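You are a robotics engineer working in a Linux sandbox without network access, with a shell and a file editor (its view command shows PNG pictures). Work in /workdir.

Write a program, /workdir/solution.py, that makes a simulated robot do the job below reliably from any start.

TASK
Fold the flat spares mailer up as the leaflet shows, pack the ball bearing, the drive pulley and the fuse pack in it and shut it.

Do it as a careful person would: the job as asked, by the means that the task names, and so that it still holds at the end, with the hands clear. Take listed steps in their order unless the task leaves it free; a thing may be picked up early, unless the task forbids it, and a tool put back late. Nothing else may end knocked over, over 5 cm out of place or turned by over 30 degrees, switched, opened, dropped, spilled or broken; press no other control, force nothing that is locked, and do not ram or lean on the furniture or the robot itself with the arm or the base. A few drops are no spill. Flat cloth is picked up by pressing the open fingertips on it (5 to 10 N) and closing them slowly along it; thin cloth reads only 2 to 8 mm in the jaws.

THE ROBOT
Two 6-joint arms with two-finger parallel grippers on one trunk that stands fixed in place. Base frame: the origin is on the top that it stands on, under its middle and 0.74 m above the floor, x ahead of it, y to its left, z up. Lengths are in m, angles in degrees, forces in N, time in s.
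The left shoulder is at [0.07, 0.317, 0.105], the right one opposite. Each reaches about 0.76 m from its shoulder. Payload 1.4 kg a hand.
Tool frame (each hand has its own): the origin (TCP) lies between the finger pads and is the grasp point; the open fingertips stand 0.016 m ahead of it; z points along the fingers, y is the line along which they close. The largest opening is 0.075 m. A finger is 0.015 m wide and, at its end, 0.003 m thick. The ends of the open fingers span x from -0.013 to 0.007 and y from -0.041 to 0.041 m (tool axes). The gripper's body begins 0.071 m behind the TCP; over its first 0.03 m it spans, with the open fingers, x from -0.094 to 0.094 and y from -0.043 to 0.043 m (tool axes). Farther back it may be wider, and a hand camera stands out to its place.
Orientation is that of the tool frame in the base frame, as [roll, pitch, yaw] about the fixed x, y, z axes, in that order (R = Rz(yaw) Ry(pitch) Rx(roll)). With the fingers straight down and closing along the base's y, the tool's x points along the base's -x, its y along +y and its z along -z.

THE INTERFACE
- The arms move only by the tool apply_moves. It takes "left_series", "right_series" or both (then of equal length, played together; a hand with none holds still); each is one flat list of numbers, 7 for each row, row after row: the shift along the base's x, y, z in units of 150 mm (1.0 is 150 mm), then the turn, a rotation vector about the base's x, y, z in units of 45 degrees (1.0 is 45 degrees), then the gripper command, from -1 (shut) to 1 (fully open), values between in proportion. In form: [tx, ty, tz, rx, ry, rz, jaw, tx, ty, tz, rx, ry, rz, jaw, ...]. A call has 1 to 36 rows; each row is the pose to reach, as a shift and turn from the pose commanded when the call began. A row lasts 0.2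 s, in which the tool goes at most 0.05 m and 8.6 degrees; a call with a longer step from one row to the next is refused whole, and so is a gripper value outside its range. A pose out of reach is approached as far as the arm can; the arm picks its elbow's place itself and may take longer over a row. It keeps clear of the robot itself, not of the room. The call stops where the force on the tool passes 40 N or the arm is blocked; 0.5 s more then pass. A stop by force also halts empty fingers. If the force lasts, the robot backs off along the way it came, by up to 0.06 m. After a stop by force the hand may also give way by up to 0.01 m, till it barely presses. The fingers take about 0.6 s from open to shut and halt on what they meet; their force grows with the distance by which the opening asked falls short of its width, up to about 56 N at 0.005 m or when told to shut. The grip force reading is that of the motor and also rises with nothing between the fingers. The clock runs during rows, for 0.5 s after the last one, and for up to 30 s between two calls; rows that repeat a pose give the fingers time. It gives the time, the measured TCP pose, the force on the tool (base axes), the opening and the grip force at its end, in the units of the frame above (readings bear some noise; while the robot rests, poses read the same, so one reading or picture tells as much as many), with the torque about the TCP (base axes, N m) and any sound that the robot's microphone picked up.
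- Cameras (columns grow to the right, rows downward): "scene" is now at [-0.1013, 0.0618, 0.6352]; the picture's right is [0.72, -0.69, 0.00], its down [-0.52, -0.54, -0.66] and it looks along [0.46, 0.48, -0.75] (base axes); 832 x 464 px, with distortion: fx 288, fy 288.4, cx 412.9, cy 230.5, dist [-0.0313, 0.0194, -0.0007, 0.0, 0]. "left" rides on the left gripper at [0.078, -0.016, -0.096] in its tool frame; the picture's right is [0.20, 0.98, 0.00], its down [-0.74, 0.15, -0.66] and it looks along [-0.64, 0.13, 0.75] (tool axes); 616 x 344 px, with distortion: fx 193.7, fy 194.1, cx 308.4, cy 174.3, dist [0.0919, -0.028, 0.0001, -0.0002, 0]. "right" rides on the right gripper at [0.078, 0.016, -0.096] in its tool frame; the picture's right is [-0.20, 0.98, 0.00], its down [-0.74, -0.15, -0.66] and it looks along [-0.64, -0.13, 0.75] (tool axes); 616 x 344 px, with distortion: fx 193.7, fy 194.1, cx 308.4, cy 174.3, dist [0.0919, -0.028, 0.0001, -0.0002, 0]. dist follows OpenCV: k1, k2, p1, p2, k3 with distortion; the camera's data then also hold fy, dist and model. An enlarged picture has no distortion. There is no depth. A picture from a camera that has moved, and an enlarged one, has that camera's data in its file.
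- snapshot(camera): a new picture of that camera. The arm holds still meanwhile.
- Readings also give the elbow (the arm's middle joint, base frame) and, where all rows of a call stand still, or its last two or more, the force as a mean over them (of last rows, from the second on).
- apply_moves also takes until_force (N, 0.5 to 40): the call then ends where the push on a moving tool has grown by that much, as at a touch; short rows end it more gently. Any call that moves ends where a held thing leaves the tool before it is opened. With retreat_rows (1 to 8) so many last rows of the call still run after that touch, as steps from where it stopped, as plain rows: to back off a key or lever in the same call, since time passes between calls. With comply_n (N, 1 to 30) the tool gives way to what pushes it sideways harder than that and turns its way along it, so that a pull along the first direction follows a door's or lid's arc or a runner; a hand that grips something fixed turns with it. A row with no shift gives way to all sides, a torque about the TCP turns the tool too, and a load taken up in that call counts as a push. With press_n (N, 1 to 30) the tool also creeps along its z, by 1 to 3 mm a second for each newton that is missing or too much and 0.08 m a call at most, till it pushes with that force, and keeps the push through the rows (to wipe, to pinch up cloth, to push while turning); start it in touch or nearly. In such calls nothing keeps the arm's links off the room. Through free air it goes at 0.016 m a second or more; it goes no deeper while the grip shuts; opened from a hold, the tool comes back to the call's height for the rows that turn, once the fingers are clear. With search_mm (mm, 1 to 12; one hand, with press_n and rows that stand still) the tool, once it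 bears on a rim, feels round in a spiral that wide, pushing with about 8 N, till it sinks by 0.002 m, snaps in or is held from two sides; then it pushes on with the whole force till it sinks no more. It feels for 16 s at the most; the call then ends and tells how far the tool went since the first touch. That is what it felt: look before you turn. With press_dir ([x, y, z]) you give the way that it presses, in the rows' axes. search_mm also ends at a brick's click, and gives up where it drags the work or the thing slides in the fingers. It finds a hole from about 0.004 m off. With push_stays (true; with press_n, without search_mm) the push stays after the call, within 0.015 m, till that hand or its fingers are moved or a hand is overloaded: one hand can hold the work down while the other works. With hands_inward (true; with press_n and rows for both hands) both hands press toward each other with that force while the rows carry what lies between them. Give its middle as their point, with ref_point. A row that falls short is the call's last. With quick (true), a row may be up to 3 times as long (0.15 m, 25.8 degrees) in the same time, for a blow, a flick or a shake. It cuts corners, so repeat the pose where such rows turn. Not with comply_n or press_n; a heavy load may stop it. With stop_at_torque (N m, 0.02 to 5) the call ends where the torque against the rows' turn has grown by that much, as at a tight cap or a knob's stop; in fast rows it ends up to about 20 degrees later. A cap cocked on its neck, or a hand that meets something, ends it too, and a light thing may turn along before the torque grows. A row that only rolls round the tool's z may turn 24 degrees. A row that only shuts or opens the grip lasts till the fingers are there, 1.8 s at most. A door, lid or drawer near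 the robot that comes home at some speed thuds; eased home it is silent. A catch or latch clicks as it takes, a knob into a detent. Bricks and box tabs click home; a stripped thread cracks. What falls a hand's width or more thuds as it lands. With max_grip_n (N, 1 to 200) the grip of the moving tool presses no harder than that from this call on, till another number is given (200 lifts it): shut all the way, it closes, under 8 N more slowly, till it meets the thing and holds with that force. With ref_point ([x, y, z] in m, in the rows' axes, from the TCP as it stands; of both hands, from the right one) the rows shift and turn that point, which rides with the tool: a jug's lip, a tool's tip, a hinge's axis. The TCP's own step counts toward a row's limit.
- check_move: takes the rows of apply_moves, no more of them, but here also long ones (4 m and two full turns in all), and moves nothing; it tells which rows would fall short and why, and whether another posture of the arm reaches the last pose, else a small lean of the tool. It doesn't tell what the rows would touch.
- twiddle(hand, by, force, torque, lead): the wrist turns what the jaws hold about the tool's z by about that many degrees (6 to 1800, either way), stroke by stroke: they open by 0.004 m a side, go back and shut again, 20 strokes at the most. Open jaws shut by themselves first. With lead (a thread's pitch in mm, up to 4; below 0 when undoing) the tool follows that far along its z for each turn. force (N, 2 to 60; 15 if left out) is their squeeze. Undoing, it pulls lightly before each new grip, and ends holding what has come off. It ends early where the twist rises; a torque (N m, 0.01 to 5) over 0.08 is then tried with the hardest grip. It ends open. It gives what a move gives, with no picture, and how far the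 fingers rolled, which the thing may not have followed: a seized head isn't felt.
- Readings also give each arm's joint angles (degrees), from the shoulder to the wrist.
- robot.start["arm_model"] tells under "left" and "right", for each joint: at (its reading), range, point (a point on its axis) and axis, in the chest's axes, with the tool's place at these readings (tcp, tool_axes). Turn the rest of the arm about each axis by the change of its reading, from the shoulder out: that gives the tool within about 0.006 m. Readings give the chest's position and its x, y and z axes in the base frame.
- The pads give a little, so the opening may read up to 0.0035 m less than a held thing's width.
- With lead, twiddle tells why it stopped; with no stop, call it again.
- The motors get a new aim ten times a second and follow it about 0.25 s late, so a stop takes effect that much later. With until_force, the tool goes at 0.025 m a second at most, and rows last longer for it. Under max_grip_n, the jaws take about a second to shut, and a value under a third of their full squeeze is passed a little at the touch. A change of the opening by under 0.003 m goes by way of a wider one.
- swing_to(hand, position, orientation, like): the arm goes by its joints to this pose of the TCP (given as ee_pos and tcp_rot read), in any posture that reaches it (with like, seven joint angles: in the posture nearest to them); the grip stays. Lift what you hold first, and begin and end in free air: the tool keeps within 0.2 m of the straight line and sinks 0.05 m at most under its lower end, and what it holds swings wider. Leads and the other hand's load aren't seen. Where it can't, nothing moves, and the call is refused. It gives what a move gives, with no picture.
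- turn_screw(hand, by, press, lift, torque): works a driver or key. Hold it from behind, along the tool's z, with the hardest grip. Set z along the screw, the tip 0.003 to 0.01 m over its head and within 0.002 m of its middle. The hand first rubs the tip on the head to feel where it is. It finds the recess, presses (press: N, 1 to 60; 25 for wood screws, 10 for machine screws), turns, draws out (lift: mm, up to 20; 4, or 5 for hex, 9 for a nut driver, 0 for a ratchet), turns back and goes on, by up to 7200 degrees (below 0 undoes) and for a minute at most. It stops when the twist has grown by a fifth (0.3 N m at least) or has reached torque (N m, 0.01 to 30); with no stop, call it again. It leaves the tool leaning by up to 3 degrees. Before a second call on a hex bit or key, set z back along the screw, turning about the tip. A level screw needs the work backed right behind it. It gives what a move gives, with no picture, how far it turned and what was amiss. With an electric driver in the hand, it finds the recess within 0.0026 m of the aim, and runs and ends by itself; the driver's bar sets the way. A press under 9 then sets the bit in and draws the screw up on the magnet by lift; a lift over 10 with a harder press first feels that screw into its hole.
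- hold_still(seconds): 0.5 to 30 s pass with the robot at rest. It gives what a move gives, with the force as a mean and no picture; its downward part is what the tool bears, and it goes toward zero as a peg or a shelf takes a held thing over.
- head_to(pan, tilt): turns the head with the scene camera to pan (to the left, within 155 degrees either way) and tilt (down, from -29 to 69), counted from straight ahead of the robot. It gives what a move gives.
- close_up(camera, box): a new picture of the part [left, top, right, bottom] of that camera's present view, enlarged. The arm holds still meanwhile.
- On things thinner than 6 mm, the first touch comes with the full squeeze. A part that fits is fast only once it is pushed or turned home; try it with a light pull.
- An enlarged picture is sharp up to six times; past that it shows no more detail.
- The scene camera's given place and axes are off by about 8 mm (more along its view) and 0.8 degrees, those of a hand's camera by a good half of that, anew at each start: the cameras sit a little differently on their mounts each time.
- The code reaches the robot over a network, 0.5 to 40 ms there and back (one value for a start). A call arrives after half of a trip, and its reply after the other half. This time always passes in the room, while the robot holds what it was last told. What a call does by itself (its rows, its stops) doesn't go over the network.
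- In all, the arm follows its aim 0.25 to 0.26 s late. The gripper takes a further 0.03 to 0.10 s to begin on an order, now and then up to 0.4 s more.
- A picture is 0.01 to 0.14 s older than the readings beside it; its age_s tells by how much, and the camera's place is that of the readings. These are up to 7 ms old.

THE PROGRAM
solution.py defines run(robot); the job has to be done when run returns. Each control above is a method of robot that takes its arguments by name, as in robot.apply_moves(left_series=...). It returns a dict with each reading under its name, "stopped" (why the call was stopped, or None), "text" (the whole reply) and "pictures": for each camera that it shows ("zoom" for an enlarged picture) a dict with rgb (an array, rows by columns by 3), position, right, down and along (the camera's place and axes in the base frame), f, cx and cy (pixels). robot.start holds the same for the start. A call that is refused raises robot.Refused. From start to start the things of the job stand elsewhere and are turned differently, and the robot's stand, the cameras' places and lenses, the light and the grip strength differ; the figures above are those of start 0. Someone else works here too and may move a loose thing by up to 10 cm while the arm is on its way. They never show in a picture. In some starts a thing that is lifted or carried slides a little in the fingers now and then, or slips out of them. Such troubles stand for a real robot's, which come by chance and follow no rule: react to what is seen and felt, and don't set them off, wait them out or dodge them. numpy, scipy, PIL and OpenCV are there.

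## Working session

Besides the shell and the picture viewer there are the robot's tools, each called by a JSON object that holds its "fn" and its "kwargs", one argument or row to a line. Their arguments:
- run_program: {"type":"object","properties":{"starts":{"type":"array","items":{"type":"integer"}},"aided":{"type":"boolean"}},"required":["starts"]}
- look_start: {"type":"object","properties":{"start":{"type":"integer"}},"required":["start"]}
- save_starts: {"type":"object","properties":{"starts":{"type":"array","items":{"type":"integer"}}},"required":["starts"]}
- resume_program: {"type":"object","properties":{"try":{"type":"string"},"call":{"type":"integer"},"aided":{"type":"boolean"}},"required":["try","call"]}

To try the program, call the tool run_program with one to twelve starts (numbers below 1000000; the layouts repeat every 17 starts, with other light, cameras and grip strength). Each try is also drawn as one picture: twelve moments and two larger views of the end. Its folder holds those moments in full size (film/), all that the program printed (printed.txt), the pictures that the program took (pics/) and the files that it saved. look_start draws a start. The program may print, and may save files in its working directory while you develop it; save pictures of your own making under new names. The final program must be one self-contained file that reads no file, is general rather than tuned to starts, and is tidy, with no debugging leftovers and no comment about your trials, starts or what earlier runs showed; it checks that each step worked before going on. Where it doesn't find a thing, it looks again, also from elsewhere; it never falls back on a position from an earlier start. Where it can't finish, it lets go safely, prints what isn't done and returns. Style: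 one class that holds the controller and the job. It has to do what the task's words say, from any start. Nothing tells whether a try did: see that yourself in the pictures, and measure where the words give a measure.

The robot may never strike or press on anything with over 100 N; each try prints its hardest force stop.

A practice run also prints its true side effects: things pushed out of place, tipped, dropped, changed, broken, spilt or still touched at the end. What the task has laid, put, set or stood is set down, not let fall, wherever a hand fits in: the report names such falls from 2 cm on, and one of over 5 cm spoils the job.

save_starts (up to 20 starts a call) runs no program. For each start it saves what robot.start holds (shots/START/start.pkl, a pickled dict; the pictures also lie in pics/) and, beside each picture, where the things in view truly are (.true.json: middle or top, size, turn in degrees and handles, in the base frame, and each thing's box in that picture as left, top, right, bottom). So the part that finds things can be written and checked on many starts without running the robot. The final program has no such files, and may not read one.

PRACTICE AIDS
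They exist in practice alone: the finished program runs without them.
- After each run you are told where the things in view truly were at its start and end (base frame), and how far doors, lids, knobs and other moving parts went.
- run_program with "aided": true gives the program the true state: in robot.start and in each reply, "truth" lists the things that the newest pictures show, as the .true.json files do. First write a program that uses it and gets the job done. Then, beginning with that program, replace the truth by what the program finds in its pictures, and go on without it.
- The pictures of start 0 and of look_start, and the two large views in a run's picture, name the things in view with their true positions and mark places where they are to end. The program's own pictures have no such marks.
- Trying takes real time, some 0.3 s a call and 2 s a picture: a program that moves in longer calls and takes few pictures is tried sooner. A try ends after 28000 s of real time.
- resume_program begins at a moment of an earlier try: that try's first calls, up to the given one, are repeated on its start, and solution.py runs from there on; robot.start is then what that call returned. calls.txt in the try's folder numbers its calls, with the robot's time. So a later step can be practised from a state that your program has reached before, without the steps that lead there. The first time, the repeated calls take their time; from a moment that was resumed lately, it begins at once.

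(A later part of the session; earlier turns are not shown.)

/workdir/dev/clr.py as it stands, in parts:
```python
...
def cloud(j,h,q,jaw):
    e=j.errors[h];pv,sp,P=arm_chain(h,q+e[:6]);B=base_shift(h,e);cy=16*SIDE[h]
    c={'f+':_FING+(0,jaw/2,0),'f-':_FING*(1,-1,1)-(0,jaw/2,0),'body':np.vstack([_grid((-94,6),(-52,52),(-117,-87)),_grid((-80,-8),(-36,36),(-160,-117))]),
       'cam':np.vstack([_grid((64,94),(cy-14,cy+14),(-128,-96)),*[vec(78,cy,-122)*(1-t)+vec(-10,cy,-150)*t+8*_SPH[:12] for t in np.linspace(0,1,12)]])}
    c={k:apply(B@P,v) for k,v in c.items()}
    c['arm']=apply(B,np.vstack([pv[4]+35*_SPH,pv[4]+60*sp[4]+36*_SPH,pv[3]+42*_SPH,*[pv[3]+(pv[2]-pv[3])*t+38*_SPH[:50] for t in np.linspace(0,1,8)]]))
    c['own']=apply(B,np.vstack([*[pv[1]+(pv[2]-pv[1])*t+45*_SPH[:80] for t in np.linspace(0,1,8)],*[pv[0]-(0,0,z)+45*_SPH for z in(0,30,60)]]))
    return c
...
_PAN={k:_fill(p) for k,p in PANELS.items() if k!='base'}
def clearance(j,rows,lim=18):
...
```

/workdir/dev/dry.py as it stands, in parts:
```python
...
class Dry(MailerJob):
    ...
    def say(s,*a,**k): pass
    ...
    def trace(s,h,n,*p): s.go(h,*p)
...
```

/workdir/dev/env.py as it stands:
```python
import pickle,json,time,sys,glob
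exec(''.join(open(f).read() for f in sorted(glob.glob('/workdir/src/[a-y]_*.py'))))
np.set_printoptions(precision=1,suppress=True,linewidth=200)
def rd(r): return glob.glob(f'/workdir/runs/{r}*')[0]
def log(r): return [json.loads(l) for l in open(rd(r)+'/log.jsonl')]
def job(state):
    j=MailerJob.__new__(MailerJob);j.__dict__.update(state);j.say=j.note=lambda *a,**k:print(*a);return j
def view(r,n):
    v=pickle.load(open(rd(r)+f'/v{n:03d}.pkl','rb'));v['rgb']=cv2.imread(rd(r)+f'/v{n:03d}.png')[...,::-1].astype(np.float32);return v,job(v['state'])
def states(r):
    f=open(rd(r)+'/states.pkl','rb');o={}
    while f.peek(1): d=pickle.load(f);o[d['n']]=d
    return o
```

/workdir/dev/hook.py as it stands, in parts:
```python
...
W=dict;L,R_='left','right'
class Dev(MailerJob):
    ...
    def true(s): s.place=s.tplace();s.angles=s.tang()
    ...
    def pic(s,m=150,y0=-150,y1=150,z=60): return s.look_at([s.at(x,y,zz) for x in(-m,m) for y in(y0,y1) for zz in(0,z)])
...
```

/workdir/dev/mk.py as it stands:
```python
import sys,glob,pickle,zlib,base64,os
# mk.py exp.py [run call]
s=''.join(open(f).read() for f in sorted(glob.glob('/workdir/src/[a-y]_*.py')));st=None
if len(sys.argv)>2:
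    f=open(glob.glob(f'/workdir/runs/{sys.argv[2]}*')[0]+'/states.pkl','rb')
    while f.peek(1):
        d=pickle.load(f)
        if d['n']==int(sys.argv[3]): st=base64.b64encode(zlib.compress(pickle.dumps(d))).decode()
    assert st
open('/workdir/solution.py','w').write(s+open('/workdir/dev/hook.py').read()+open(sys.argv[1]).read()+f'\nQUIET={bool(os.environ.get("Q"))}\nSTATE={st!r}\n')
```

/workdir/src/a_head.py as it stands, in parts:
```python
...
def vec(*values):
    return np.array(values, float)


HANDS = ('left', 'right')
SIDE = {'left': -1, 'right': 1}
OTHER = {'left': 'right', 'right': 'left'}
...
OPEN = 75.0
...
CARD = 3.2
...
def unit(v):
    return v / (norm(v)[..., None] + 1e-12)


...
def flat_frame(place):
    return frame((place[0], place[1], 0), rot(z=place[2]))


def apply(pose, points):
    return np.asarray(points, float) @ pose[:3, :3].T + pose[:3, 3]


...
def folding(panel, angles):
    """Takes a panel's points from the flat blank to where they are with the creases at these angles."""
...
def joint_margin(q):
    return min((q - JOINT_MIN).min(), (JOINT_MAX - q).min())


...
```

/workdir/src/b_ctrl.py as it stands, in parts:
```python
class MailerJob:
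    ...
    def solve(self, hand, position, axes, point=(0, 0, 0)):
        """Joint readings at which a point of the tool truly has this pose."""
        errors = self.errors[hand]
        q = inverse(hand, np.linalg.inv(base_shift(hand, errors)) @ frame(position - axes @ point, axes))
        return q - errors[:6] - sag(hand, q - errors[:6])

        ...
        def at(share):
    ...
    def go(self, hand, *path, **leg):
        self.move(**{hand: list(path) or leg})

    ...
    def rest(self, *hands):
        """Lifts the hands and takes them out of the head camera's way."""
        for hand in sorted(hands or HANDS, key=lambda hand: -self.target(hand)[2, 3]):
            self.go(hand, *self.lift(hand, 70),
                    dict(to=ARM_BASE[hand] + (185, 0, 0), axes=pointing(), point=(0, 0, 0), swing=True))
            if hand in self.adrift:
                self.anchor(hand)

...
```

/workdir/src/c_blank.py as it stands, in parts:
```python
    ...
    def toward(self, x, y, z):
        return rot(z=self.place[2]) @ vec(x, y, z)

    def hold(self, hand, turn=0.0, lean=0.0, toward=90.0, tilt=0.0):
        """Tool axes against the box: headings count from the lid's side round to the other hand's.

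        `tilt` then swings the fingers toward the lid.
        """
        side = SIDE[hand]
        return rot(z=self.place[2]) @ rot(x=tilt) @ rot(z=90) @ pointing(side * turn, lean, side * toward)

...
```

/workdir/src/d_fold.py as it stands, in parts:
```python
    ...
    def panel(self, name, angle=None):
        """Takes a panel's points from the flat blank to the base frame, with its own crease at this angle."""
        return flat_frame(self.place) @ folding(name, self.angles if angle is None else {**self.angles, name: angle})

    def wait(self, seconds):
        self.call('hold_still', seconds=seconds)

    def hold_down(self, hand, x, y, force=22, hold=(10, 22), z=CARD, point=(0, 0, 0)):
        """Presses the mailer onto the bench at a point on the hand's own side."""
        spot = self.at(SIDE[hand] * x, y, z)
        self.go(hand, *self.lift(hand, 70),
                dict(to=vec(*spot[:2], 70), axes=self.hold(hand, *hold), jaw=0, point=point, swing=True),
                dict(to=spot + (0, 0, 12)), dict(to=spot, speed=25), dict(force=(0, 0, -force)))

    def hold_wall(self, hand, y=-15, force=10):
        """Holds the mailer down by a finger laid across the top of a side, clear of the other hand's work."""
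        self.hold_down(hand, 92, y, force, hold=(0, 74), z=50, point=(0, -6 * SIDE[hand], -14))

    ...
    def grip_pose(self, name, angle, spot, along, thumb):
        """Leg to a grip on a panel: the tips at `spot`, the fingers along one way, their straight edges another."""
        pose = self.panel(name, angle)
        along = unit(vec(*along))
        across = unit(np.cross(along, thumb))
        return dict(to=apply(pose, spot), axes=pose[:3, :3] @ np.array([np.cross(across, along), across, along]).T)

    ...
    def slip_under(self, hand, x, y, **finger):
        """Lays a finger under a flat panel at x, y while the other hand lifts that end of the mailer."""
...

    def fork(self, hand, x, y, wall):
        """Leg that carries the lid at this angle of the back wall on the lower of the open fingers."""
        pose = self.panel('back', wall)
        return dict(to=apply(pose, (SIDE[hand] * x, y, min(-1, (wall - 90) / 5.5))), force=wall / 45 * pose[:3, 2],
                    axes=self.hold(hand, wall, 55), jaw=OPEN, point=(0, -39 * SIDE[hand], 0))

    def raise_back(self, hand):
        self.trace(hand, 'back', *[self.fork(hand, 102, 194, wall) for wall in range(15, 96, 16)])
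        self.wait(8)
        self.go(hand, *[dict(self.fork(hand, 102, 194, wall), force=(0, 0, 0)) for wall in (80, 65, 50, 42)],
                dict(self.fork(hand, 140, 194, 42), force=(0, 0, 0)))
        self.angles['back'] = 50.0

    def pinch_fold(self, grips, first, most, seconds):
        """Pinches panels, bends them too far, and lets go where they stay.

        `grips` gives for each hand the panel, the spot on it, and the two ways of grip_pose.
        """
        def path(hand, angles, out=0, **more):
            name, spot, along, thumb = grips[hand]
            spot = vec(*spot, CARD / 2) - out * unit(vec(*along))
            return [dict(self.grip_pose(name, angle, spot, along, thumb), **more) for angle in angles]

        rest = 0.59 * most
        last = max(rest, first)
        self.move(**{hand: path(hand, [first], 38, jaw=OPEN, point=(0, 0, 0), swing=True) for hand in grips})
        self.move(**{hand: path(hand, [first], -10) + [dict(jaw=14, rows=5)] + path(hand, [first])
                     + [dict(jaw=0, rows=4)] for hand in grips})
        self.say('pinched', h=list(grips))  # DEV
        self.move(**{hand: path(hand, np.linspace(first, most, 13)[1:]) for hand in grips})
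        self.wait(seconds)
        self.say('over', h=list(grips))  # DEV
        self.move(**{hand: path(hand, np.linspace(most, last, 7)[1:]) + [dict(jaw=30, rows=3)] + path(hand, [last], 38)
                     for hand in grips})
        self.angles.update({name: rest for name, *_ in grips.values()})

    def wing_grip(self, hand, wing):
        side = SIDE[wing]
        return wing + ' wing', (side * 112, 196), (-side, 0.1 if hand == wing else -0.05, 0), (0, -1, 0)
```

{"fn": "resume_program", "kwargs": {
  "try": "051_start4",
  "call": 264,
  "aided": true
}}

```text
start 4: the program ran to its end; ended at 817 s after 36 calls; force stops 0; side effects: kit box left side is still touched; picture: runs/053_start4/film.png
truly, at the start (base frame, m): flat spares mailer middle [0.258, 0.089, 0.002], turned -12.0 degrees; ball bearing middle [0.223, 0.487, 0.009], turned 112.0 degrees; flat spares mailer inside top [0.258, 0.09, 0.003], turned -12.0 degrees; drive pulley middle [0.384, -0.153, 0.009], turned -179.0 degrees; fuse pack middle [0.193, 0.609, 0.009], turned 1.0 degrees; flat spares mailer right lid wing middle [0.398, 0.248, 0.002], turned to 0.0 degrees (shut 90.0, open 0.0); flat spares mailer lid flap middle [0.312, 0.348, 0.002], turned to 0.0 degrees (shut 90.0, open 0.0); flat spares mailer lid middle [0.295, 0.266, 0.002], turned to -0.0 degrees (shut 90.0, open 0.0); flat spares mailer right back ear middle [0.39, 0.156, 0.002], turned to 0.0 degrees (shut 90.0, open 0.0); flat spares mailer back wall middle [0.277, 0.18, 0.002], turned to -0.0 degrees (shut 90.0, open 0.0); flat spares mailer left lid wing middle [0.193, 0.29, 0.002], turned to 0.0 degrees (shut 90.0, open 0.0); flat spares mailer right side middle [0.371, 0.065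, 0.002], turned to 0.0 degrees (shut 90.0, open 0.0); flat spares mailer left back ear middle [0.164, 0.203, 0.002], turned to 0.0 degrees (shut 90.0, open 0.0); flat spares mailer right front ear middle [0.352, -0.028, 0.002], turned to -0.0 degrees (shut 90.0, open 0.0); flat spares mailer inner wall middle [0.228, -0.056, 0.002], turned to 0.0 degrees (shut 90.0, open 0.0); flat spares mailer left side middle [0.145, 0.112, 0.002], turned to 0.0 degrees (shut 90.0, open 0.0)
truly, at the end (base frame, m): flat spares mailer middle [0.275, 0.042, 0.002], turned -88.0 degrees; ball bearing middle [0.223, 0.487, 0.009], turned 112.0 degrees; flat spares mailer inside top [0.277, 0.042, 0.003], turned -88.0 degrees; drive pulley middle [0.39, -0.168, 0.009], turned -171.0 degrees; fuse pack middle [0.193, 0.609, 0.009], turned 1.0 degrees; flat spares mailer left side middle [0.273, 0.134, 0.026], turned to 89.0 degrees (shut 90.0, open 0.0); flat spares mailer left front ear middle [0.207, 0.103, 0.026], turned to 89.6 degrees (shut 90.0, open 0.0); flat spares mailer left back ear middle [0.337, 0.109, 0.026], turned to 93.9 degrees (shut 90.0, open 0.0); flat spares mailer right lid wing middle [0.426, -0.04, 0.087], turned to 92.7 degrees (shut 90.0, open 0.0); flat spares mailer wall top middle [0.209, 0.04, 0.05], turned to 84.3 degrees (shut 90.0, open 0.0); flat spares mailer inner wall middle [0.213, 0.04, 0.027], turned to 94.8 degrees (shut 90.0, open 0.0); flat spares mailer front wall middle [0.206, 0.04, 0.026], turned to 89.4 degrees (shut 90.0, open 0.0); flat spares mailer right back ear middle [0.341, -0.021, 0.026], turned to 93.9 degrees (shut 90.0, open 0.0); flat spares mailer lid middle [0.432, 0.047, 0.071], turned to -1.7 degrees (shut 90.0,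 open 0.0); flat spares mailer back wall middle [0.363, 0.045, 0.017], turned to 39.4 degrees (shut 90.0, open 0.0); flat spares mailer lid flap middle [0.498, 0.048, 0.122], turned to -1.2 degrees (shut 90.0, open 0.0)
truly, parts that move: flat spares mailer right lid wing turns from 90 (shut) to 0 (open) degrees: 0 at the start, 0 to 156.4 on the way, 92.7 at the end; flat spares mailer lid flap turns from 90 (shut) to 0 (open) degrees: 0 at the start, -1.3 to 0 on the way, -1.2 at the end; flat spares mailer lid turns from 90 (shut) to 0 (open) degrees: -0 at the start, -3.1 to 10.8 on the way, -1.7 at the end; flat spares mailer right back ear turns from 90 (shut) to 0 (open) degrees: 0 at the start, 0 to 94.3 on the way, 93.9 at the end; flat spares mailer back wall turns from 90 (shut) to 0 (open) degrees: -0 at the start, -0 to 90.7 on the way, 39.4 at the end; flat spares mailer left lid wing turns from 90 (shut) to 0 (open) degrees: 0 at the start, 0 to 90.3 on the way, 50.6 at the end; flat spares mailer right side turns from 90 (shut) to 0 (open) degrees: 0 at the start, 0 to 89.4 on the way, 88.8 at the end; flat spares mailer left back ear turns from 90 (shut) to 0 (open) degrees: 0 at the start, 0 to 94.6 on the way, 93.9 at the end
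[265] l:[-24.4 -6.6 4.] F[-1 -2 26] o0 | 280,44,1,-87,0 bw=7 l=4 rlw=2
[271] 107,191.8,-4.6 F0,10,-2 7/5/2 ;266 111,188.9,6.2 F1,10,-2 19/11/4 ;267 110,187.7,8.1 F0,9,-0 37/11/4 ;268 107,186.8,10.0 F2,9,1 55/10/4 ;269 105,187.8,10.5 F0,7,2 74/9/4 ;270 104,189.1,6.7 F0,9,1 91/6/4 ;271 | 280,44,1,-87,0 bw=91 l=6 rlw=4
[273] | 280,43,1,-87,0 bw=45 l=1 rlw=2
[276] | 280,43,2,-87,0
  >>278 stopped in row 13 (right hand): the held thing left the tool; the commanded pose is now the measured one
  >>279 stopped in row 2 (left hand): the held thing left the tool; the commanded pose is now the measured one
[280] pinched l:[-107.6 146.1 103.] F[3 1 -3] o2 r:[108.4 145.3 101.] F[-2 3 0] o2 | 265,37,2,-87,0 bw=41 llw=22 l=4 lf=-1 rlw=22
[282] over l:[-84.2 143. 115.7] F[-4 -3 0] o2 r:[93.4 143.8 112.8] F[7 -4 -2] o2 | 275,42,6,-89,2 bw=40 llw=90 l=8 rlw=86
[288] | 277,41,2,-87,0 bw=42 llw=51 l=0 rlw=49
[292] pinched l:[89. 149.4 108.6] F[3 2 0] o2 | 279,41,2,-89,0 bw=39 rlw=93
[294] over l:[67.7 156.7 98.6] F[2 0 3] o2 | 276,46,10,-88,6 bw=42 iw=95 l=-2 rlw=156
[298] | 275,42,2,-88,0 bw=39 rlw=93
[300] FAILED the right hand cannot reach [387. 126. 131.] l:[-92.1 -16. 46.7] F[2 1 11] o0 r:[91.2 98.9 149.8] F[5 -4 -4] o0 | 275,42,2,-88,0
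FAILED 300 the right hand cannot reach [387. 126. 131.]
[300] end t= 816.5 | 275,42,2,-88,0
```

```bash
cd /workdir
cat > dev/t1.py <<'E'
exec(open('/workdir/dev/env.py').read());exec(open('/workdir/dev/clr.py').read())
j=job(states('053')[298]);print(j.errors);j.errors={h:np.zeros(18) for h in HANDS}
for place in [(270,40,-88),(270,0,-88),(250,20,-90)]:
  j.place=vec(*place);print(place)
  for back in (38,50):
    j.angles['back']=back
    for hand,wing in [('right','left')]:
      side=SIDE[wing]
      for g in(-0.05,0.15,0.3):
            ms=[]
            for a,o in ((95,38),(95,0),(105,38),(130,0),(153,0)):
                l=j.grip_pose(wing+' wing',a,(side*(112+o),196,1.6),(-side,g,0),(0,-1,0));q=j.solve(hand,l['to'],l['axes']);ms.append(int(joint_margin(q)))
                if (a,o)==(95,38): q0=q.round()
            print(back,hand,wing,g,ms,q0,q.round())
E
python3 dev/t1.py
```

```text
{'left': array([ -0.1,  -0.4,  -0.8,   5.3,   1. ,   0.6,  -1.6,  -2.6, -12.5,  -0.4,  -1.1,  -0. ,  -0.8,   3. ,   5.3,   0.3,  -0.1,   0. ]), 'right': array([ -0. ,   0.3,  -0.4,  -0.3,   0.5,  -1.3, -20.6,  -2.3,  -6.2,   0.1,  -1.6,  -0. ,   0.6,   4.8,  10.1,  -0.1,   0.2,  -0.1])}
(270, 40, -88)
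38 right left -0.05 [-9, -7, 36, 72, 48] [ 56.  57.  -0.  97. -23.  47.] [34. 31. 98. -9. 39. 31.]
38 right left 0.15 [35, 41, 54, 72, 56] [ 59.  38.  56.  52. -33.  46.] [ 36.  28. 112. -32.  32.  38.]
38 right left 0.3 [47, 49, 57, 64, 41] [ 61.  33.  69.  38. -40.  44.] [ 37.  28. 119. -46.  25.  42.]
50 right left -0.05 [34, 39, 52, 73, 54] [ 62.  35.  59.  53. -35.  48.] [ 37.  23. 108. -18.  34.  25.]
50 right left 0.15 [42, 44, 52, 61, 46] [ 65.  28.  76.  35. -45.  44.] [ 38.  22. 120. -41.  27.  32.]
50 right left 0.3 [35, 38, 46, 54, 30] [ 67.  25.  87.  20. -52.  40.] [ 40.  24. 126. -57.  21.  35.]
(270, 0, -88)
38 right left -0.05 [25, 30, 42, 71, 44] [ 53.  38.  52.  63. -22.  44.] [ 29.  27. 104.  -9.  43.  28.]
38 right left 0.15 [43, 49, 59, 65, 52] [ 56.  28.  72.  45. -32.  43.] [ 31.  24. 118. -33.  36.  36.]
38 right left 0.3 [49, 50, 59, 56, 39] [ 59.  24.  83.  32. -38.  41.] [ 32.  24. 125. -48.  29.  41.]
50 right left -0.05 [41, 47, 56, 66, 49] [ 60.  25.  75.  47. -34.  45.] [ 32.  19. 114. -18.  38.  23.]
50 right left 0.15 [44, 46, 55, 53, 45] [ 63.  19.  89.  29. -44.  42.] [ 33.  18. 126. -43.  32.  30.]
50 right left 0.3 [37, 40, 48, 46, 28] [ 65.  17.  99.  15. -51.  38.] [ 35.  20. 133. -59.  26.  34.]
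(250, 20, -90)
38 right left -0.05 [21, 27, 40, 76, 49] [ 56.  40.  48.  67. -24.  49.] [ 33.  24. 108. -13.  39.  31.]
38 right left 0.15 [38, 45, 56, 64, 52] [ 60.  31.  68.  49. -34.  48.] [ 35.  22. 121. -35.  31.  39.]
38 right left 0.3 [46, 47, 55, 56, 37] [ 62.  27.  78.  37. -42.  47.] [ 36.  23. 128. -50.  23.  42.]
50 right left -0.05 [36, 42, 53, 65, 55] [ 63.  28.  70.  52. -36.  51.] [ 36.  17. 117. -21.  33.  26.]
50 right left 0.15 [40, 42, 50, 53, 43] [ 66.  23.  84.  36. -47.  48.] [ 38.  17. 129. -44.  26.  32.]
50 right left 0.3 [33, 35, 43, 46, 27] [ 69.  20.  93.  22. -55.  44.] [ 40.  19. 135. -60.  19.  35.]
```

View /workdir/runs/053_start4/v288.png

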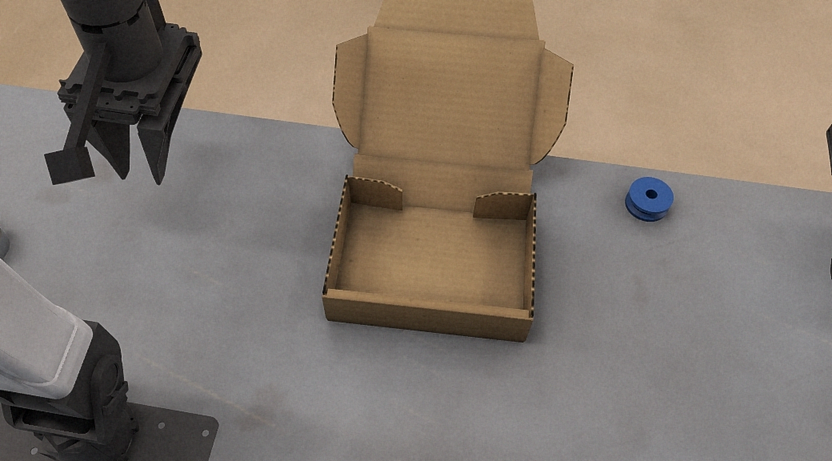

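```bash
cd /workdir && cat > dev/t1.py <<'E'
exec(open('/workdir/dev/env.py').read());exec(open('/workdir/dev/clr.py').read())
j=job(states('053')[298]);j.errors={h:np.zeros(18) for h in HANDS};j.SWEEP=[{}];j.angles['left wing']=93;j.angles['lid']=0
for place in [(275,20,-90),(250,20,-90)]:
  j.place=vec(*place);print(place)
  for hand in HANDS:
    side=SIDE[hand]
    for g in(0,0.3,0.6):
            ms=[];cl={}
            for b,a,o in ((38,45,38),(38,45,-10),(38,55,38),(46,40,38),(46,50,38),(45,90,0),(45,120,0),(45,140,0),(45,82,38)):
                j.angles.update(back=b,flap=a);al=unit(vec(-side*g,-1,0))
                l=j.grip_pose('flap',a,vec(side*(40-40*g),267,1.6)-o*al,al,(side,0,0));q=j.solve(hand,l['to'],l['axes']);ms.append(int(joint_margin(q)))
                if a==140: cl=clearance(j,[{hand:(q,0),OTHER[hand]:(j.aim[OTHER[hand]],0)}])
            print(hand,g,ms,cl)
E
python3 dev/t1.py
```

```text
(275, 20, -90)
left 0 [-39, -35, -33, -39, -34, 52, 37, 1, 32] {'la:top': 8, 'la:inner': 8, 'lf:flap': 1}
left 0.3 [-33, -29, -27, -34, -27, 57, 38, 0, 48] {'lf:flap': 0}
left 0.6 [-29, -23, -27, -29, 5, 53, 33, -1, 55] {'lf:flap': 1}
right 0 [-38, -34, -32, -38, -32, 47, 33, 5, 27] {'ra:top': 8, 'ra:inner': 8, 'rf:flap': 1}
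right 0.3 [-31, -27, -25, -31, -25, 60, 42, 3, 46] {'rf:flap': 1}
right 0.6 [-25, -20, -18, -25, 1, 56, 39, 2, 59] {'rf:flap': 0}
(250, 20, -90)
left 0 [-40, -36, -34, -40, -35, 51, 34, -1, 31] {'la:top': 8, 'la:inner': 8, 'lf:flap': 1}
left 0.3 [-34, -30, -28, -35, -34, 59, 35, -3, 48] {'lf:flap': 1}
left 0.6 [-29, -26, 7, -29, 11, 55, 29, -4, 57] {'lf:flap': 1}
right 0 [-39, -35, -33, -39, -34, 46, 31, 2, 27] {'rf:flap': 0}
right 0.3 [-32, -27, -26, -32, -26, 63, 42, 0, 46] {'rf:flap': 1}
right 0.6 [-26, -20, 4, -26, 10, 58, 36, 0, 60] {'rf:flap': 0}
```

```bash
cd /workdir && cat > dev/t1.py <<'E'
exec(open('/workdir/dev/env.py').read());exec(open('/workdir/dev/clr.py').read())
j=job(states('053')[298]);j.errors={h:np.zeros(18) for h in HANDS};j.SWEEP=[{}];j.angles['left wing']=93;j.angles['lid']=0
for place in [(275,20,-90)]:
  j.place=vec(*place);print(place)
  for hand in ['right']:
    side=SIDE[hand]
    for g,x in((0.6,30),(1,45),(1,30),(1.5,50),(2.5,50)):
            ms=[];cl={}
            for b,a,o in ((38,25,30),(38,35,30),(38,45,30),(38,45,-10),(46,35,30),(45,90,0),(45,110,0),(45,125,0),(38,140,0),(45,82,38)):
                j.angles.update(back=b,flap=a);al=unit(vec(-side*g,-1,0))
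                l=j.grip_pose('flap',a,vec(side*x,267,1.6)-o*al,al,(side,-1,0));q=j.solve(hand,l['to'],l['axes']);ms.append(int(joint_margin(q)))
                if a>100: cl[a]=q.round().astype(int),{k:v for k,v in clearance(j,[{hand:(q,0),OTHER[hand]:(j.aim[OTHER[hand]],0)}]).items() if 'f:flap' not in k}
            print(hand,g,x,ms,cl[125],cl[140])
E
python3 dev/t1.py
```

```text
(275, 20, -90)
right 0.6 30 [-40, -33, -26, -21, -29, 55, 44, 33, 12, 58] (array([ 48,  12, 140, -54, -16, -82]), {}) (array([ 46,  25, 141, -75, -15, -88]), {'rb:rw': 5})
right 1 45 [-37, -29, -22, 8, -25, 51, 37, 28, 9, 52] (array([ 38,   9, 147, -59,   8, -84]), {'rf:rw': 2}) (array([ 36,  23, 147, -79,   9, -89]), {'rb:rw': 5, 'rf:rw': 1})
right 1 30 [-35, -27, -20, 8, -23, 52, 39, 29, 10, 54] (array([ 40,  11, 144, -59,   5, -84]), {'rb:rw': 7}) (array([ 39,  24, 145, -78,   6, -89]), {'rb:rw': 2, 'rf:rw': 0})
right 1.5 50 [-33, -25, 14, 26, 10, 50, 35, 26, 8, 46] (array([ 30,  10, 147, -62,  27, -84]), {'rf:rw': 1}) (array([ 28,  23, 147, -79,  28, -89]), {'rf:rw': 0})
right 2.5 50 [-25, 16, 20, 22, 20, 36, 36, 24, 10, 30] (array([ 23,  14, 144, -64,  46, -84]), {'rf:rw': 1}) (array([ 22,  25, 143, -78,  46, -89]), {'rf:rw': 1})
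```

```bash
cd /workdir && python3 - <<'E'
s=open('src/d_fold.py').read()
s=s[:s.index("    def wing_grip")]+'''    def wing_grip(self, hand, wing):
        side, slope = SIDE[wing], self.angles['back'] + self.angles['lid']
        return wing + ' wing', (side * 112, 196), (-side, 0.1 if hand == wing else (48 - slope) / 57, 0), (0, -1, 0)

    def fold_flap(self, hand, again):
        side = SIDE[hand]
        x, slant, first, most, seconds = (25, 0.4, 88, 137, 8) if again else (55, 2.5, 42, 92, 3)
        self.pinch_fold({hand: ('flap', (side * x, 268), (-side * slant, -1, 0), (side, -1, 0))}, first, most, seconds)

    def push_lid(self, hand, wall, lid, force):
        """Leg that sets the shut fingers behind the lid, with the back wall and the lid at these angles."""
        self.angles.update(back=wall, lid=lid)
        pose, slope = self.panel('lid'), wall + lid
        gap = np.interp(slope, (40, 90, 125), (-17, -9, -3))
        return dict(to=apply(pose, (SIDE[hand] * 58, 192, gap)), force=force * pose[:3, 2], jaw=0, point=(0, 0, 0),
                    axes=self.hold(hand, np.interp(slope, (40, 90), (-35, 0)), np.interp(slope, (90, 150), (62, 50))))
'''
open('src/d_fold.py','w').write(s)
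E
cat > dev/x.py <<'E'


def main(s):
    s.WATCH=('back','lid','right wing','flap');R='right';s.true()
    for h in [R]:
        o=OTHER[h];via=W(to=s.at(SIDE[h]*90,100,150),axes=s.hold(h,0,35,0),swing=True)
        s.hold_wall(o);s.go(h,via);s.pinch_fold({h:s.wing_grip(h,o)},95,153,10);s.go(h,via);s.rest();s.true();s.say()
    s.fold_flap(R,False);s.true();s.say()
    s.fold_flap(R,True);s.rest();s.true();s.pic(y1=250);s.say()
    s.hold_wall(L,-10,24);b=s.angles['back']
    l=s.push_lid(R,b-5,0,0)
    s.go(R,W(l,to=l['to']+s.toward(55,0,0),swing=True),l)
    s.trace(R,'lid',*[s.push_lid(R,w,(w-b)/9,2.5*(w-b)/(90-b)) for w in np.linspace(b,90,5)[1:]],*[s.push_lid(R,90,a,4) for a in(20,35,50)])
E
python3 dev/dry.py dev/x.py 053 298 && python3 dev/mk.py dev/x.py 053 298
```

```text
hold_down {'l':[-92,-15,50]} lf:ls=2
pinch_fold {'r':[-85,153,100]} Lf--Rcam=14 rf:lw=1
pinch_fold {'r':[-65,162,89]} rb:lid=6
pinch_fold {'r':[55,212,133]} rf:flap=1
pinch_fold {'r':[25,194,129]} rf:flap=1
pinch_fold {'r':[39,174,158]} rf:flap=1
hold_down {'l':[-92,-10,50]} lf:ls=2
main {'r':[58,181,56]} rf:lid=1 rf:rw=1
trace {'r':[58,15,101]} lf:lw=1
dry time 100
```

```bash
cd /workdir && sed -i 's/s.hold_wall(L,-10,24)/s.hold_wall(L,-32,24)/; s/for a in(20,35,50)/for a in(20,35,48)/' dev/x.py && python3 dev/dry.py dev/x.py 053 298 | tail -3 && python3 dev/mk.py dev/x.py 053 298
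```

```text
hold_down {'l':[-92,-32,50]} lf:ls=2
main {'r':[58,181,56]} rf:lid=1 rf:rw=1
dry time 100
```

{"fn": "resume_program", "kwargs": {
  "try": "053_start4",
  "call": 298,
  "aided": true
}}

```text
start 4: the program ran to its end; ended at 851 s after 10 calls; force stops 0; side effects: none; picture: runs/054_start4/film.png
truly, at the start (base frame, m): flat spares mailer middle [0.258, 0.089, 0.002], turned -12.0 degrees; ball bearing middle [0.223, 0.487, 0.009], turned 112.0 degrees; flat spares mailer inside top [0.258, 0.09, 0.003], turned -12.0 degrees; drive pulley middle [0.384, -0.153, 0.009], turned -179.0 degrees; fuse pack middle [0.193, 0.609, 0.009], turned 1.0 degrees; flat spares mailer right lid wing middle [0.398, 0.248, 0.002], turned to 0.0 degrees (shut 90.0, open 0.0); flat spares mailer lid flap middle [0.312, 0.348, 0.002], turned to 0.0 degrees (shut 90.0, open 0.0); flat spares mailer lid middle [0.295, 0.266, 0.002], turned to -0.0 degrees (shut 90.0, open 0.0); flat spares mailer right back ear middle [0.39, 0.156, 0.002], turned to 0.0 degrees (shut 90.0, open 0.0); flat spares mailer back wall middle [0.277, 0.18, 0.002], turned to -0.0 degrees (shut 90.0, open 0.0); flat spares mailer left lid wing middle [0.193, 0.29, 0.002], turned to 0.0 degrees (shut 90.0, open 0.0); flat spares mailer right side middle [0.371, 0.065, 0.002], turned to 0.0 degrees (shut 90.0, open 0.0); flat spares mailer left back ear middle [0.164, 0.203, 0.002], turned to 0.0 degrees (shut 90.0, open 0.0); flat spares mailer right front ear middle [0.352, -0.028, 0.002], turned to -0.0 degrees (shut 90.0, open 0.0); flat spares mailer inner wall middle [0.228, -0.056, 0.002], turned to 0.0 degrees (shut 90.0, open 0.0); flat spares mailer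 left side middle [0.145, 0.112, 0.002], turned to 0.0 degrees (shut 90.0, open 0.0)
truly, at the end (base frame, m): flat spares mailer middle [0.278, 0.044, 0.002], turned -86.0 degrees; ball bearing middle [0.223, 0.487, 0.009], turned 112.0 degrees; flat spares mailer inside top [0.28, 0.044, 0.003], turned -86.0 degrees; drive pulley middle [0.39, -0.168, 0.009], turned -171.0 degrees; flat spares mailer left side middle [0.271, 0.135, 0.026], turned to 88.9 degrees (shut 90.0, open 0.0); flat spares mailer left back ear middle [0.337, 0.113, 0.026], turned to 93.8 degrees (shut 90.0, open 0.0); flat spares mailer left lid wing middle [0.424, 0.142, 0.082], turned to 90.1 degrees (shut 90.0, open 0.0); flat spares mailer left front ear middle [0.207, 0.101, 0.026], turned to 89.6 degrees (shut 90.0, open 0.0); flat spares mailer right side middle [0.285, -0.048, 0.026], turned to 88.9 degrees (shut 90.0, open 0.0); flat spares mailer wall top middle [0.212, 0.039, 0.05], turned to 84.2 degrees (shut 90.0, open 0.0); flat spares mailer inner wall middle [0.216, 0.039, 0.027], turned to 94.9 degrees (shut 90.0, open 0.0); flat spares mailer front wall middle [0.209, 0.038, 0.026], turned to 89.4 degrees (shut 90.0, open 0.0); flat spares mailer back wall middle [0.366, 0.05, 0.016], turned to 36.3 degrees (shut 90.0, open 0.0); flat spares mailer right front ear middle [0.217, -0.024, 0.026], turned to 89.6 degrees (shut 90.0, open 0.0); flat spares mailer lid middle [0.438, 0.056, 0.066], turned to -2.1 degrees (shut 90.0, open 0.0); flat spares mailer right back ear middle [0.347, -0.016, 0.026], turned to 93.6 degrees (shut 90.0, open 0.0)
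truly, parts that move: flat spares mailer right lid wing turns from 90 (shut) to 0 (open) degrees: 0 at the start, 0 to 156.4 on the way, 92.7 at the end; flat spares mailer lid flap turns from 90 (shut) to 0 (open) degrees: 0 at the start, -1.3 to 0 on the way, -1.2 at the end; flat spares mailer lid turns from 90 (shut) to 0 (open) degrees: -0 at the start, -3.1 to 10.8 on the way, -2.1 at the end; flat spares mailer right back ear turns from 90 (shut) to 0 (open) degrees: 0 at the start, 0 to 94.3 on the way, 93.6 at the end; flat spares mailer back wall turns from 90 (shut) to 0 (open) degrees: -0 at the start, -0 to 90.7 on the way, 36.3 at the end; flat spares mailer left lid wing turns from 90 (shut) to 0 (open) degrees: 0 at the start, 0 to 151.3 on the way, 90.1 at the end; flat spares mailer right side turns from 90 (shut) to 0 (open) degrees: 0 at the start, 0 to 89.4 on the way, 88.9 at the end; flat spares mailer left back ear turns from 90 (shut) to 0 (open) degrees: 0 at the start, 0 to 94.6 on the way, 93.8 at the end
[302] pinched r:[-84.4 160.7 101.2] F[-11 9 2] o2 | 275,42,2,-88,0 bw=33 lbe=94 llw=93 l=-1
[304] over r:[-62.7 165.1 91.4] F[-1 1 3] o2 | 276,42,3,-87,1 bw=36 llw=151 l=-2
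[308] | 278,44,2,-86,0 llw=90 rbe=94
[308] FAILED the right hand cannot reach [489. -30. 138.] l:[-256.5 4.6 105.3] F[2 0 -3] o0 r:[340.7 -41.1 105.9] F[-2 6 2] o30 | 278,44,2,-86,0
FAILED 308 the right hand cannot reach [489. -30. 138.]
[308] end t= 850.8 | 278,44,2,-86,0
```

```bash
cd /workdir
python3 - <<'E'
s=open('src/d_fold.py').read()
a=s.index("    def fork");b=s.index("    def pinch_fold")
s=s[:a]+'''    def raise_back(self, hand):
        """Raises the back wall and the lid on a finger under the flap, then pinches the flap and folds it."""
        side = SIDE[hand]
        self.hold_down(OTHER[hand], 25, 0, 20, hold=(90, 35, 90, 9))

        def carry(wall):
            self.angles.update(back=wall, lid=6)
            pose = self.panel('flap')
            return dict(to=apply(pose, (side * 55, 270, min(-1, (wall - 84) / 6))), force=1.5 * pose[:3, 2],
                        axes=self.hold(hand, wall, 55 + wall / 8))

        def grip(wall, flap, out=0):
            self.angles.update(back=wall, lid=3, flap=flap)
            return self.grip_pose('flap', flap, (side * (55 + out), 270, CARD / 2), (-2.2 * side, -1, 0), (0, -1, 0))

        self.trace(hand, 'flap', *[carry(wall) for wall in np.linspace(12, 86, 7)])
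        self.go(hand, dict(grip(88, 0), point=(0, 0, 0), jaw=10, speed=40), dict(jaw=0, rows=4))
        self.say('pinched', h=hand)  # DEV
        self.wait(6)
        self.trace(hand, 'flap', *[dict(grip(wall, 0), force=(0, 0, 0)) for wall in (76, 64, 52)],
                   *[grip(50 - flap / 25, flap) for flap in range(15, 151, 15)])
        self.wait(8)
        self.go(hand, *[grip(48, flap) for flap in (130, 110, 88)], dict(jaw=25, rows=3), grip(48, 88, 45))

'''+s[b:]
s=s.replace("(side * 112, 196), (-side, 0.1 if hand == wing else (48 - slope) / 57, 0)","(side * 112, 172), (-side, 0.1 if hand == wing else 0.3, 0)").replace("side, slope = SIDE[wing], self.angles['back'] + self.angles['lid']","side = SIDE[wing]")
a=s.index("    def fold_flap");b=s.index("    def push_lid")
s=s[:a]+s[b:]
open('src/d_fold.py','w').write(s)
E
cat > dev/x.py <<'E'


def main(s):
    s.WATCH=('back','lid','flap');R='right';s.true()
    s.slip_under(R,55,270,axes=s.hold(R,0,55),jaw=OPEN,point=(0,-39,0));s.true()
    s.raise_back(R);s.rest();s.true();s.pic(y1=250);s.say()
    if s.angles['flap']<50: return
    s.pinch_fold({h:s.wing_grip(h,h) for h in HANDS},24,88,6);s.rest();s.pic(y1=250);s.true();s.say()
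    for h in HANDS:
        o=OTHER[h];via=W(to=s.at(SIDE[h]*90,100,150),axes=s.hold(h,0,35,0),swing=True)
        s.go(h,via);s.pinch_fold({h:s.wing_grip(h,o)},95,153,10);s.go(h,via);s.rest();s.true();s.say()
    s.pic(y1=250)
E
python3 dev/dry.py dev/x.py 051 260 && python3 dev/mk.py dev/x.py 051 260
```

```text
Traceback (most recent call last):
  File "/workdir/dev/dry.py", line 29, in <module>
    main(s);print('dry time',round(s.t))
    ~~~~^^^
  File "<string>", line 5, in main
  File "<string>", line 814, in slip_under
  File "<string>", line 453, in move
  File "<string>", line 419, in leg
Failed: the right hand cannot reach [535. -44.  40.]
```

```bash
cd /workdir && cat > dev/t1.py <<'E'
exec(open('/workdir/dev/env.py').read());exec(open('/workdir/dev/clr.py').read())
j=job(states('051')[260]);print(j.place);j.errors={h:np.zeros(18) for h in HANDS};h='right'
j.place=vec(272,20,-90)
for tw in (90,75,60,50):
  for lean in(55,62):
    o=[]
    for wall,x,z in((0,99,40),(0,55,5),(20,55,-10),(40,55,-8),(60,55,-4),(75,55,-2),(88,55,0)):
        j.angles.update(back=wall,lid=0 if wall==0 else 5);p=apply(j.panel('flap'),(x,270,z));t=tw+(90-tw)*wall/88
        q=j.solve(h,p,j.hold(h,wall+t-90,lean,t),(0,-39,0));o.append(int(joint_margin(q)))
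    print(tw,lean,o,q.round())
E
python3 dev/t1.py
```

```text
[260.4  42.1 -87.2]
90 55 [-3, 29, 24, 26, 30, 35, 39] [ 31.  -8. 103.  48.  45. -42.]
90 62 [23, 28, 28, 29, 31, 33, 36] [ 28. -11. 110.  39.  52. -40.]
75 55 [39, 42, 41, 41, 37, 38, 39] [ 31.  -8. 103.  48.  45. -42.]
75 62 [33, 36, 35, 34, 34, 35, 36] [ 28. -11. 110.  39.  52. -40.]
60 55 [49, 53, 49, 46, 44, 40, 39] [ 31.  -8. 103.  48.  45. -42.]
60 62 [44, 49, 44, 41, 38, 37, 36] [ 28. -11. 110.  39.  52. -40.]
50 55 [51, 47, 55, 51, 47, 42, 39] [ 31.  -8. 103.  48.  45. -42.]
50 62 [48, 45, 51, 46, 41, 38, 36] [ 28. -11. 110.  39.  52. -40.]
```

```bash
cd /workdir && sed -i 's/axes=self.hold(hand, wall, 55 + wall \/ 8))/axes=self.hold(hand, 1.17 * wall - 15, 56 + wall \/ 9, 75 + 0.17 * wall))/' src/d_fold.py && sed -i 's/axes=s.hold(R,0,55)/axes=s.hold(R,-15,56,75)/' dev/x.py && python3 dev/dry.py dev/x.py 051 260 && python3 dev/mk.py dev/x.py 051 260
```

```text
slip_under {'l':[-92,10,60],'r':[99,270,6]} lf:ls=1
slip_under {'l':[-93,10,75]} lf:ls=1
trace {'r':[55,70,202]} rf:flap=2Traceback (most recent call last):
  File "/workdir/dev/dry.py", line 29, in <module>
    main(s);print('dry time',round(s.t))
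    ~~~~^^^
  File "<string>", line 6, in main
  File "<string>", line 878, in raise_back
  File "/workdir/dev/dry.py", line 26, in trace
    def trace(s,h,n,*p): s.go(h,*p)
                         ~~~~^^^^^^
  File "<string>", line 465, in go
  File "<string>", line 453, in move
  File "<string>", line 419, in leg
Failed: the right hand cannot reach [449.  -4. 165.]
```

```bash
cd /workdir && cat > dev/t1.py <<'E'
exec(open('/workdir/dev/env.py').read());exec(open('/workdir/dev/clr.py').read())
j=job(states('051')[260]);j.errors={h:np.zeros(18) for h in HANDS};h='right'
j.place=vec(278,20,-90)
for g in (2.2,3.5):
  print(g,list(range(0,161,20)))
  for wall in (90,80,70,60,50,40):
    o=[]
    for flap in range(0,161,20):
        j.angles.update(back=wall,lid=3,flap=flap);l=j.grip_pose('flap',flap,(55,270,1.6),(-g,-1,0),(0,-1,0))
        q=j.solve(h,l['to'],l['axes']);o.append(int(joint_margin(q)))
    print(wall,o)
E
python3 dev/t1.py
```

```text
2.2 [0, 20, 40, 60, 80, 100, 120, 140, 160]
90 [31, 40, 37, 23, 10, 1, -37, -55, -61]
80 [26, 34, 42, 33, 20, 10, -18, -43, -54]
70 [22, 29, 36, 43, 29, 18, -1, -30, -46]
60 [9, 25, 31, 38, 39, 26, 12, -18, -37]
50 [-31, 21, 27, 33, 39, 35, 23, -6, -29]
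40 [-39, -25, 24, 30, 35, 40, 32, 4, -20]
3.5 [0, 20, 40, 60, 80, 100, 120, 140, 160]
90 [24, 30, 33, 21, 11, 5, -25, -42, -50]
80 [19, 25, 31, 31, 20, 12, -9, -31, -43]
70 [16, 21, 26, 32, 29, 20, 3, -20, -35]
60 [13, 18, 23, 27, 32, 28, 13, -10, -28]
50 [10, 15, 19, 24, 28, 32, 22, -1, -20]
40 [-22, 12, 17, 21, 25, 29, 31, 6, -13]
```

```bash
cd /workdir && python3 - <<'E'
s=open('src/d_fold.py').read()
a=s.index("        self.trace(hand, 'flap', *[dict(grip(wall, 0)");b=s.index("    def pinch_fold")
s=s[:a]+'''        self.trace(hand, 'flap', *[dict(grip(np.interp(flap, (10, 50, 138), (72, 52, 36)), flap), force=(0, 0, 0))
                                   for flap in np.linspace(10, 138, 9)])
        self.wait(8)
        self.go(hand, grip(40, 120), grip(44, 100), grip(46, 82), dict(jaw=25, rows=3), grip(46, 82, 45))

'''+s[b:]
s=s.replace("(-2.2 * side, -1, 0)","(-3.5 * side, -1, 0)")
open('src/d_fold.py','w').write(s)
E
python3 dev/dry.py dev/x.py 051 260 && python3 dev/mk.py dev/x.py 051 260
```

```text
slip_under {'l':[-92,10,60],'r':[99,270,6]} lf:ls=1
slip_under {'l':[-93,10,75]} lf:ls=1
trace {'r':[55,70,202]} rf:flap=2
raise_back {'r':[100,170,152]} rb:rw=6 rf:lid=1 rf:rw=1
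pinch_fold {'l':[-110,131,84],'r':[110,131,84]} lf:lw=1 rf:rw=1
pinch_fold {'l':[85,120,94]} lc:rs=1 lf:rw=1
pinch_fold {'l':[65,130,85]} lb:lid=4 lb:flap=7
pinch_fold {'r':[-85,120,94]} rc:ls=2 rf:lw=0
pinch_fold {'r':[-65,130,85]} rb:lid=4 rb:flap=7 rb:rw=7
dry time 155
```

```bash
cd /workdir && cat >> dev/clr.py <<'E'
def gaps(j,h,q,jaw,parts=('body','cam','arm')):
    c=cloud(j,h,q,jaw);o={}
    for k,p in _PAN.items():
        t=cKDTree(apply(flat_frame(j.place)@folding(k,j.angles),p))
        for a in parts: o[a[:3]+':'+(''.join(w[0] for w in k.split()) if ' ' in k else k)]=t.query(c[a])[0].min()-1.6
    o['bench']=min(c[a][:,2].min() for a in parts)-3.2
    return o
E
cat > dev/t1.py <<'E'
exec(open('/workdir/dev/env.py').read());exec(open('/workdir/dev/clr.py').read())
j=job(states('053')[298]);j.errors={h:np.zeros(18) for h in HANDS};h='left'
j.place=vec(278,20,-90);j.angles.update({'flap':80,'left wing':92,'lid':0})
for y,g in ((150,0),(150,0.1),(158,0.1),(158,0.2),(165,0.2),(172,0.3)):
  w={};m=99
  for back in(33,46):
    for a in (100,112,125,138,150):
        j.angles.update({'back':back,'right wing':a});l=j.grip_pose('right wing',a,(110,y,1.6),(-1,g,0),(0,-1,0));q=j.solve(h,l['to'],l['axes']);m=min(m,joint_margin(q))
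        for k,d in gaps(j,h,q,0).items():
            if d<w.get(k,(16,))[0]: w[k]=(round(d),back,a)
  print(y,g,round(m),w)
E
python3 dev/t1.py
```

```text
150 0 47 {'bod:flap': (-1, 46, 150), 'bod:lid': (10, 46, 150), 'bod:lw': (16, 46, 150)}
150 0.1 42 {'bod:flap': (8, 46, 150), 'bod:lid': (9, 46, 150), 'cam:rs': (15, 46, 100), 'bod:lw': (16, 46, 150)}
158 0.1 44 {'bod:flap': (0, 46, 150), 'bod:lid': (9, 46, 150), 'bod:lw': (16, 46, 150)}
158 0.2 36 {'bod:lid': (9, 46, 150), 'bod:flap': (10, 46, 150), 'bod:lw': (12, 46, 150), 'cam:rs': (8, 46, 100)}
165 0.2 37 {'bod:flap': (4, 46, 150), 'bod:lid': (9, 46, 150), 'bod:lw': (13, 46, 150), 'cam:rs': (13, 46, 100)}
172 0.3 28 {'bod:lid': (7, 46, 150), 'bod:flap': (7, 33, 150), 'bod:lw': (7, 33, 150), 'cam:rs': (6, 46, 100)}
```

```bash
cd /workdir && python3 - <<'E'
s=open('src/d_fold.py').read()
a=s.index("    def wing_grip");b=s.index("    def push_lid")
s=s[:a]+'''    def wing_grip(self, hand, wing):
        side = SIDE[wing]
        x, y, slant = (112, 185, 0.1) if hand == wing else (108, 156, 0.17)
        return wing + ' wing', (side * x, y), (-side, slant, 0), (0, -1, 0)

'''+s[b:]
open('src/d_fold.py','w').write(s)
E
sed -i 's/95,153,10/98,151,10/' dev/x.py; python3 dev/dry.py dev/x.py 051 260 && python3 dev/mk.py dev/x.py 051 260
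```

```text
slip_under {'l':[-92,10,60],'r':[99,270,6]} lf:ls=1
slip_under {'l':[-93,10,75]} lf:ls=1
trace {'r':[55,70,202]} rf:flap=2
raise_back {'r':[100,170,152]} rb:rw=6 rf:lid=1 rf:rw=1
pinch_fold {'l':[-110,139,94],'r':[110,139,94]} lf:lw=1 rf:rw=1
pinch_fold {'l':[84,112,79]} lc:rs=4 lf:rw=1
pinch_fold {'l':[69,120,72]} lb:lid=7
pinch_fold {'l':[79,80,99]} lf:rw=2
pinch_fold {'r':[-84,112,79]} rc:ls=5 rf:lw=1
pinch_fold {'r':[-69,120,72]} rb:lid=8
pinch_fold {'r':[-79,80,99]} rf:lw=3
dry time 154
```

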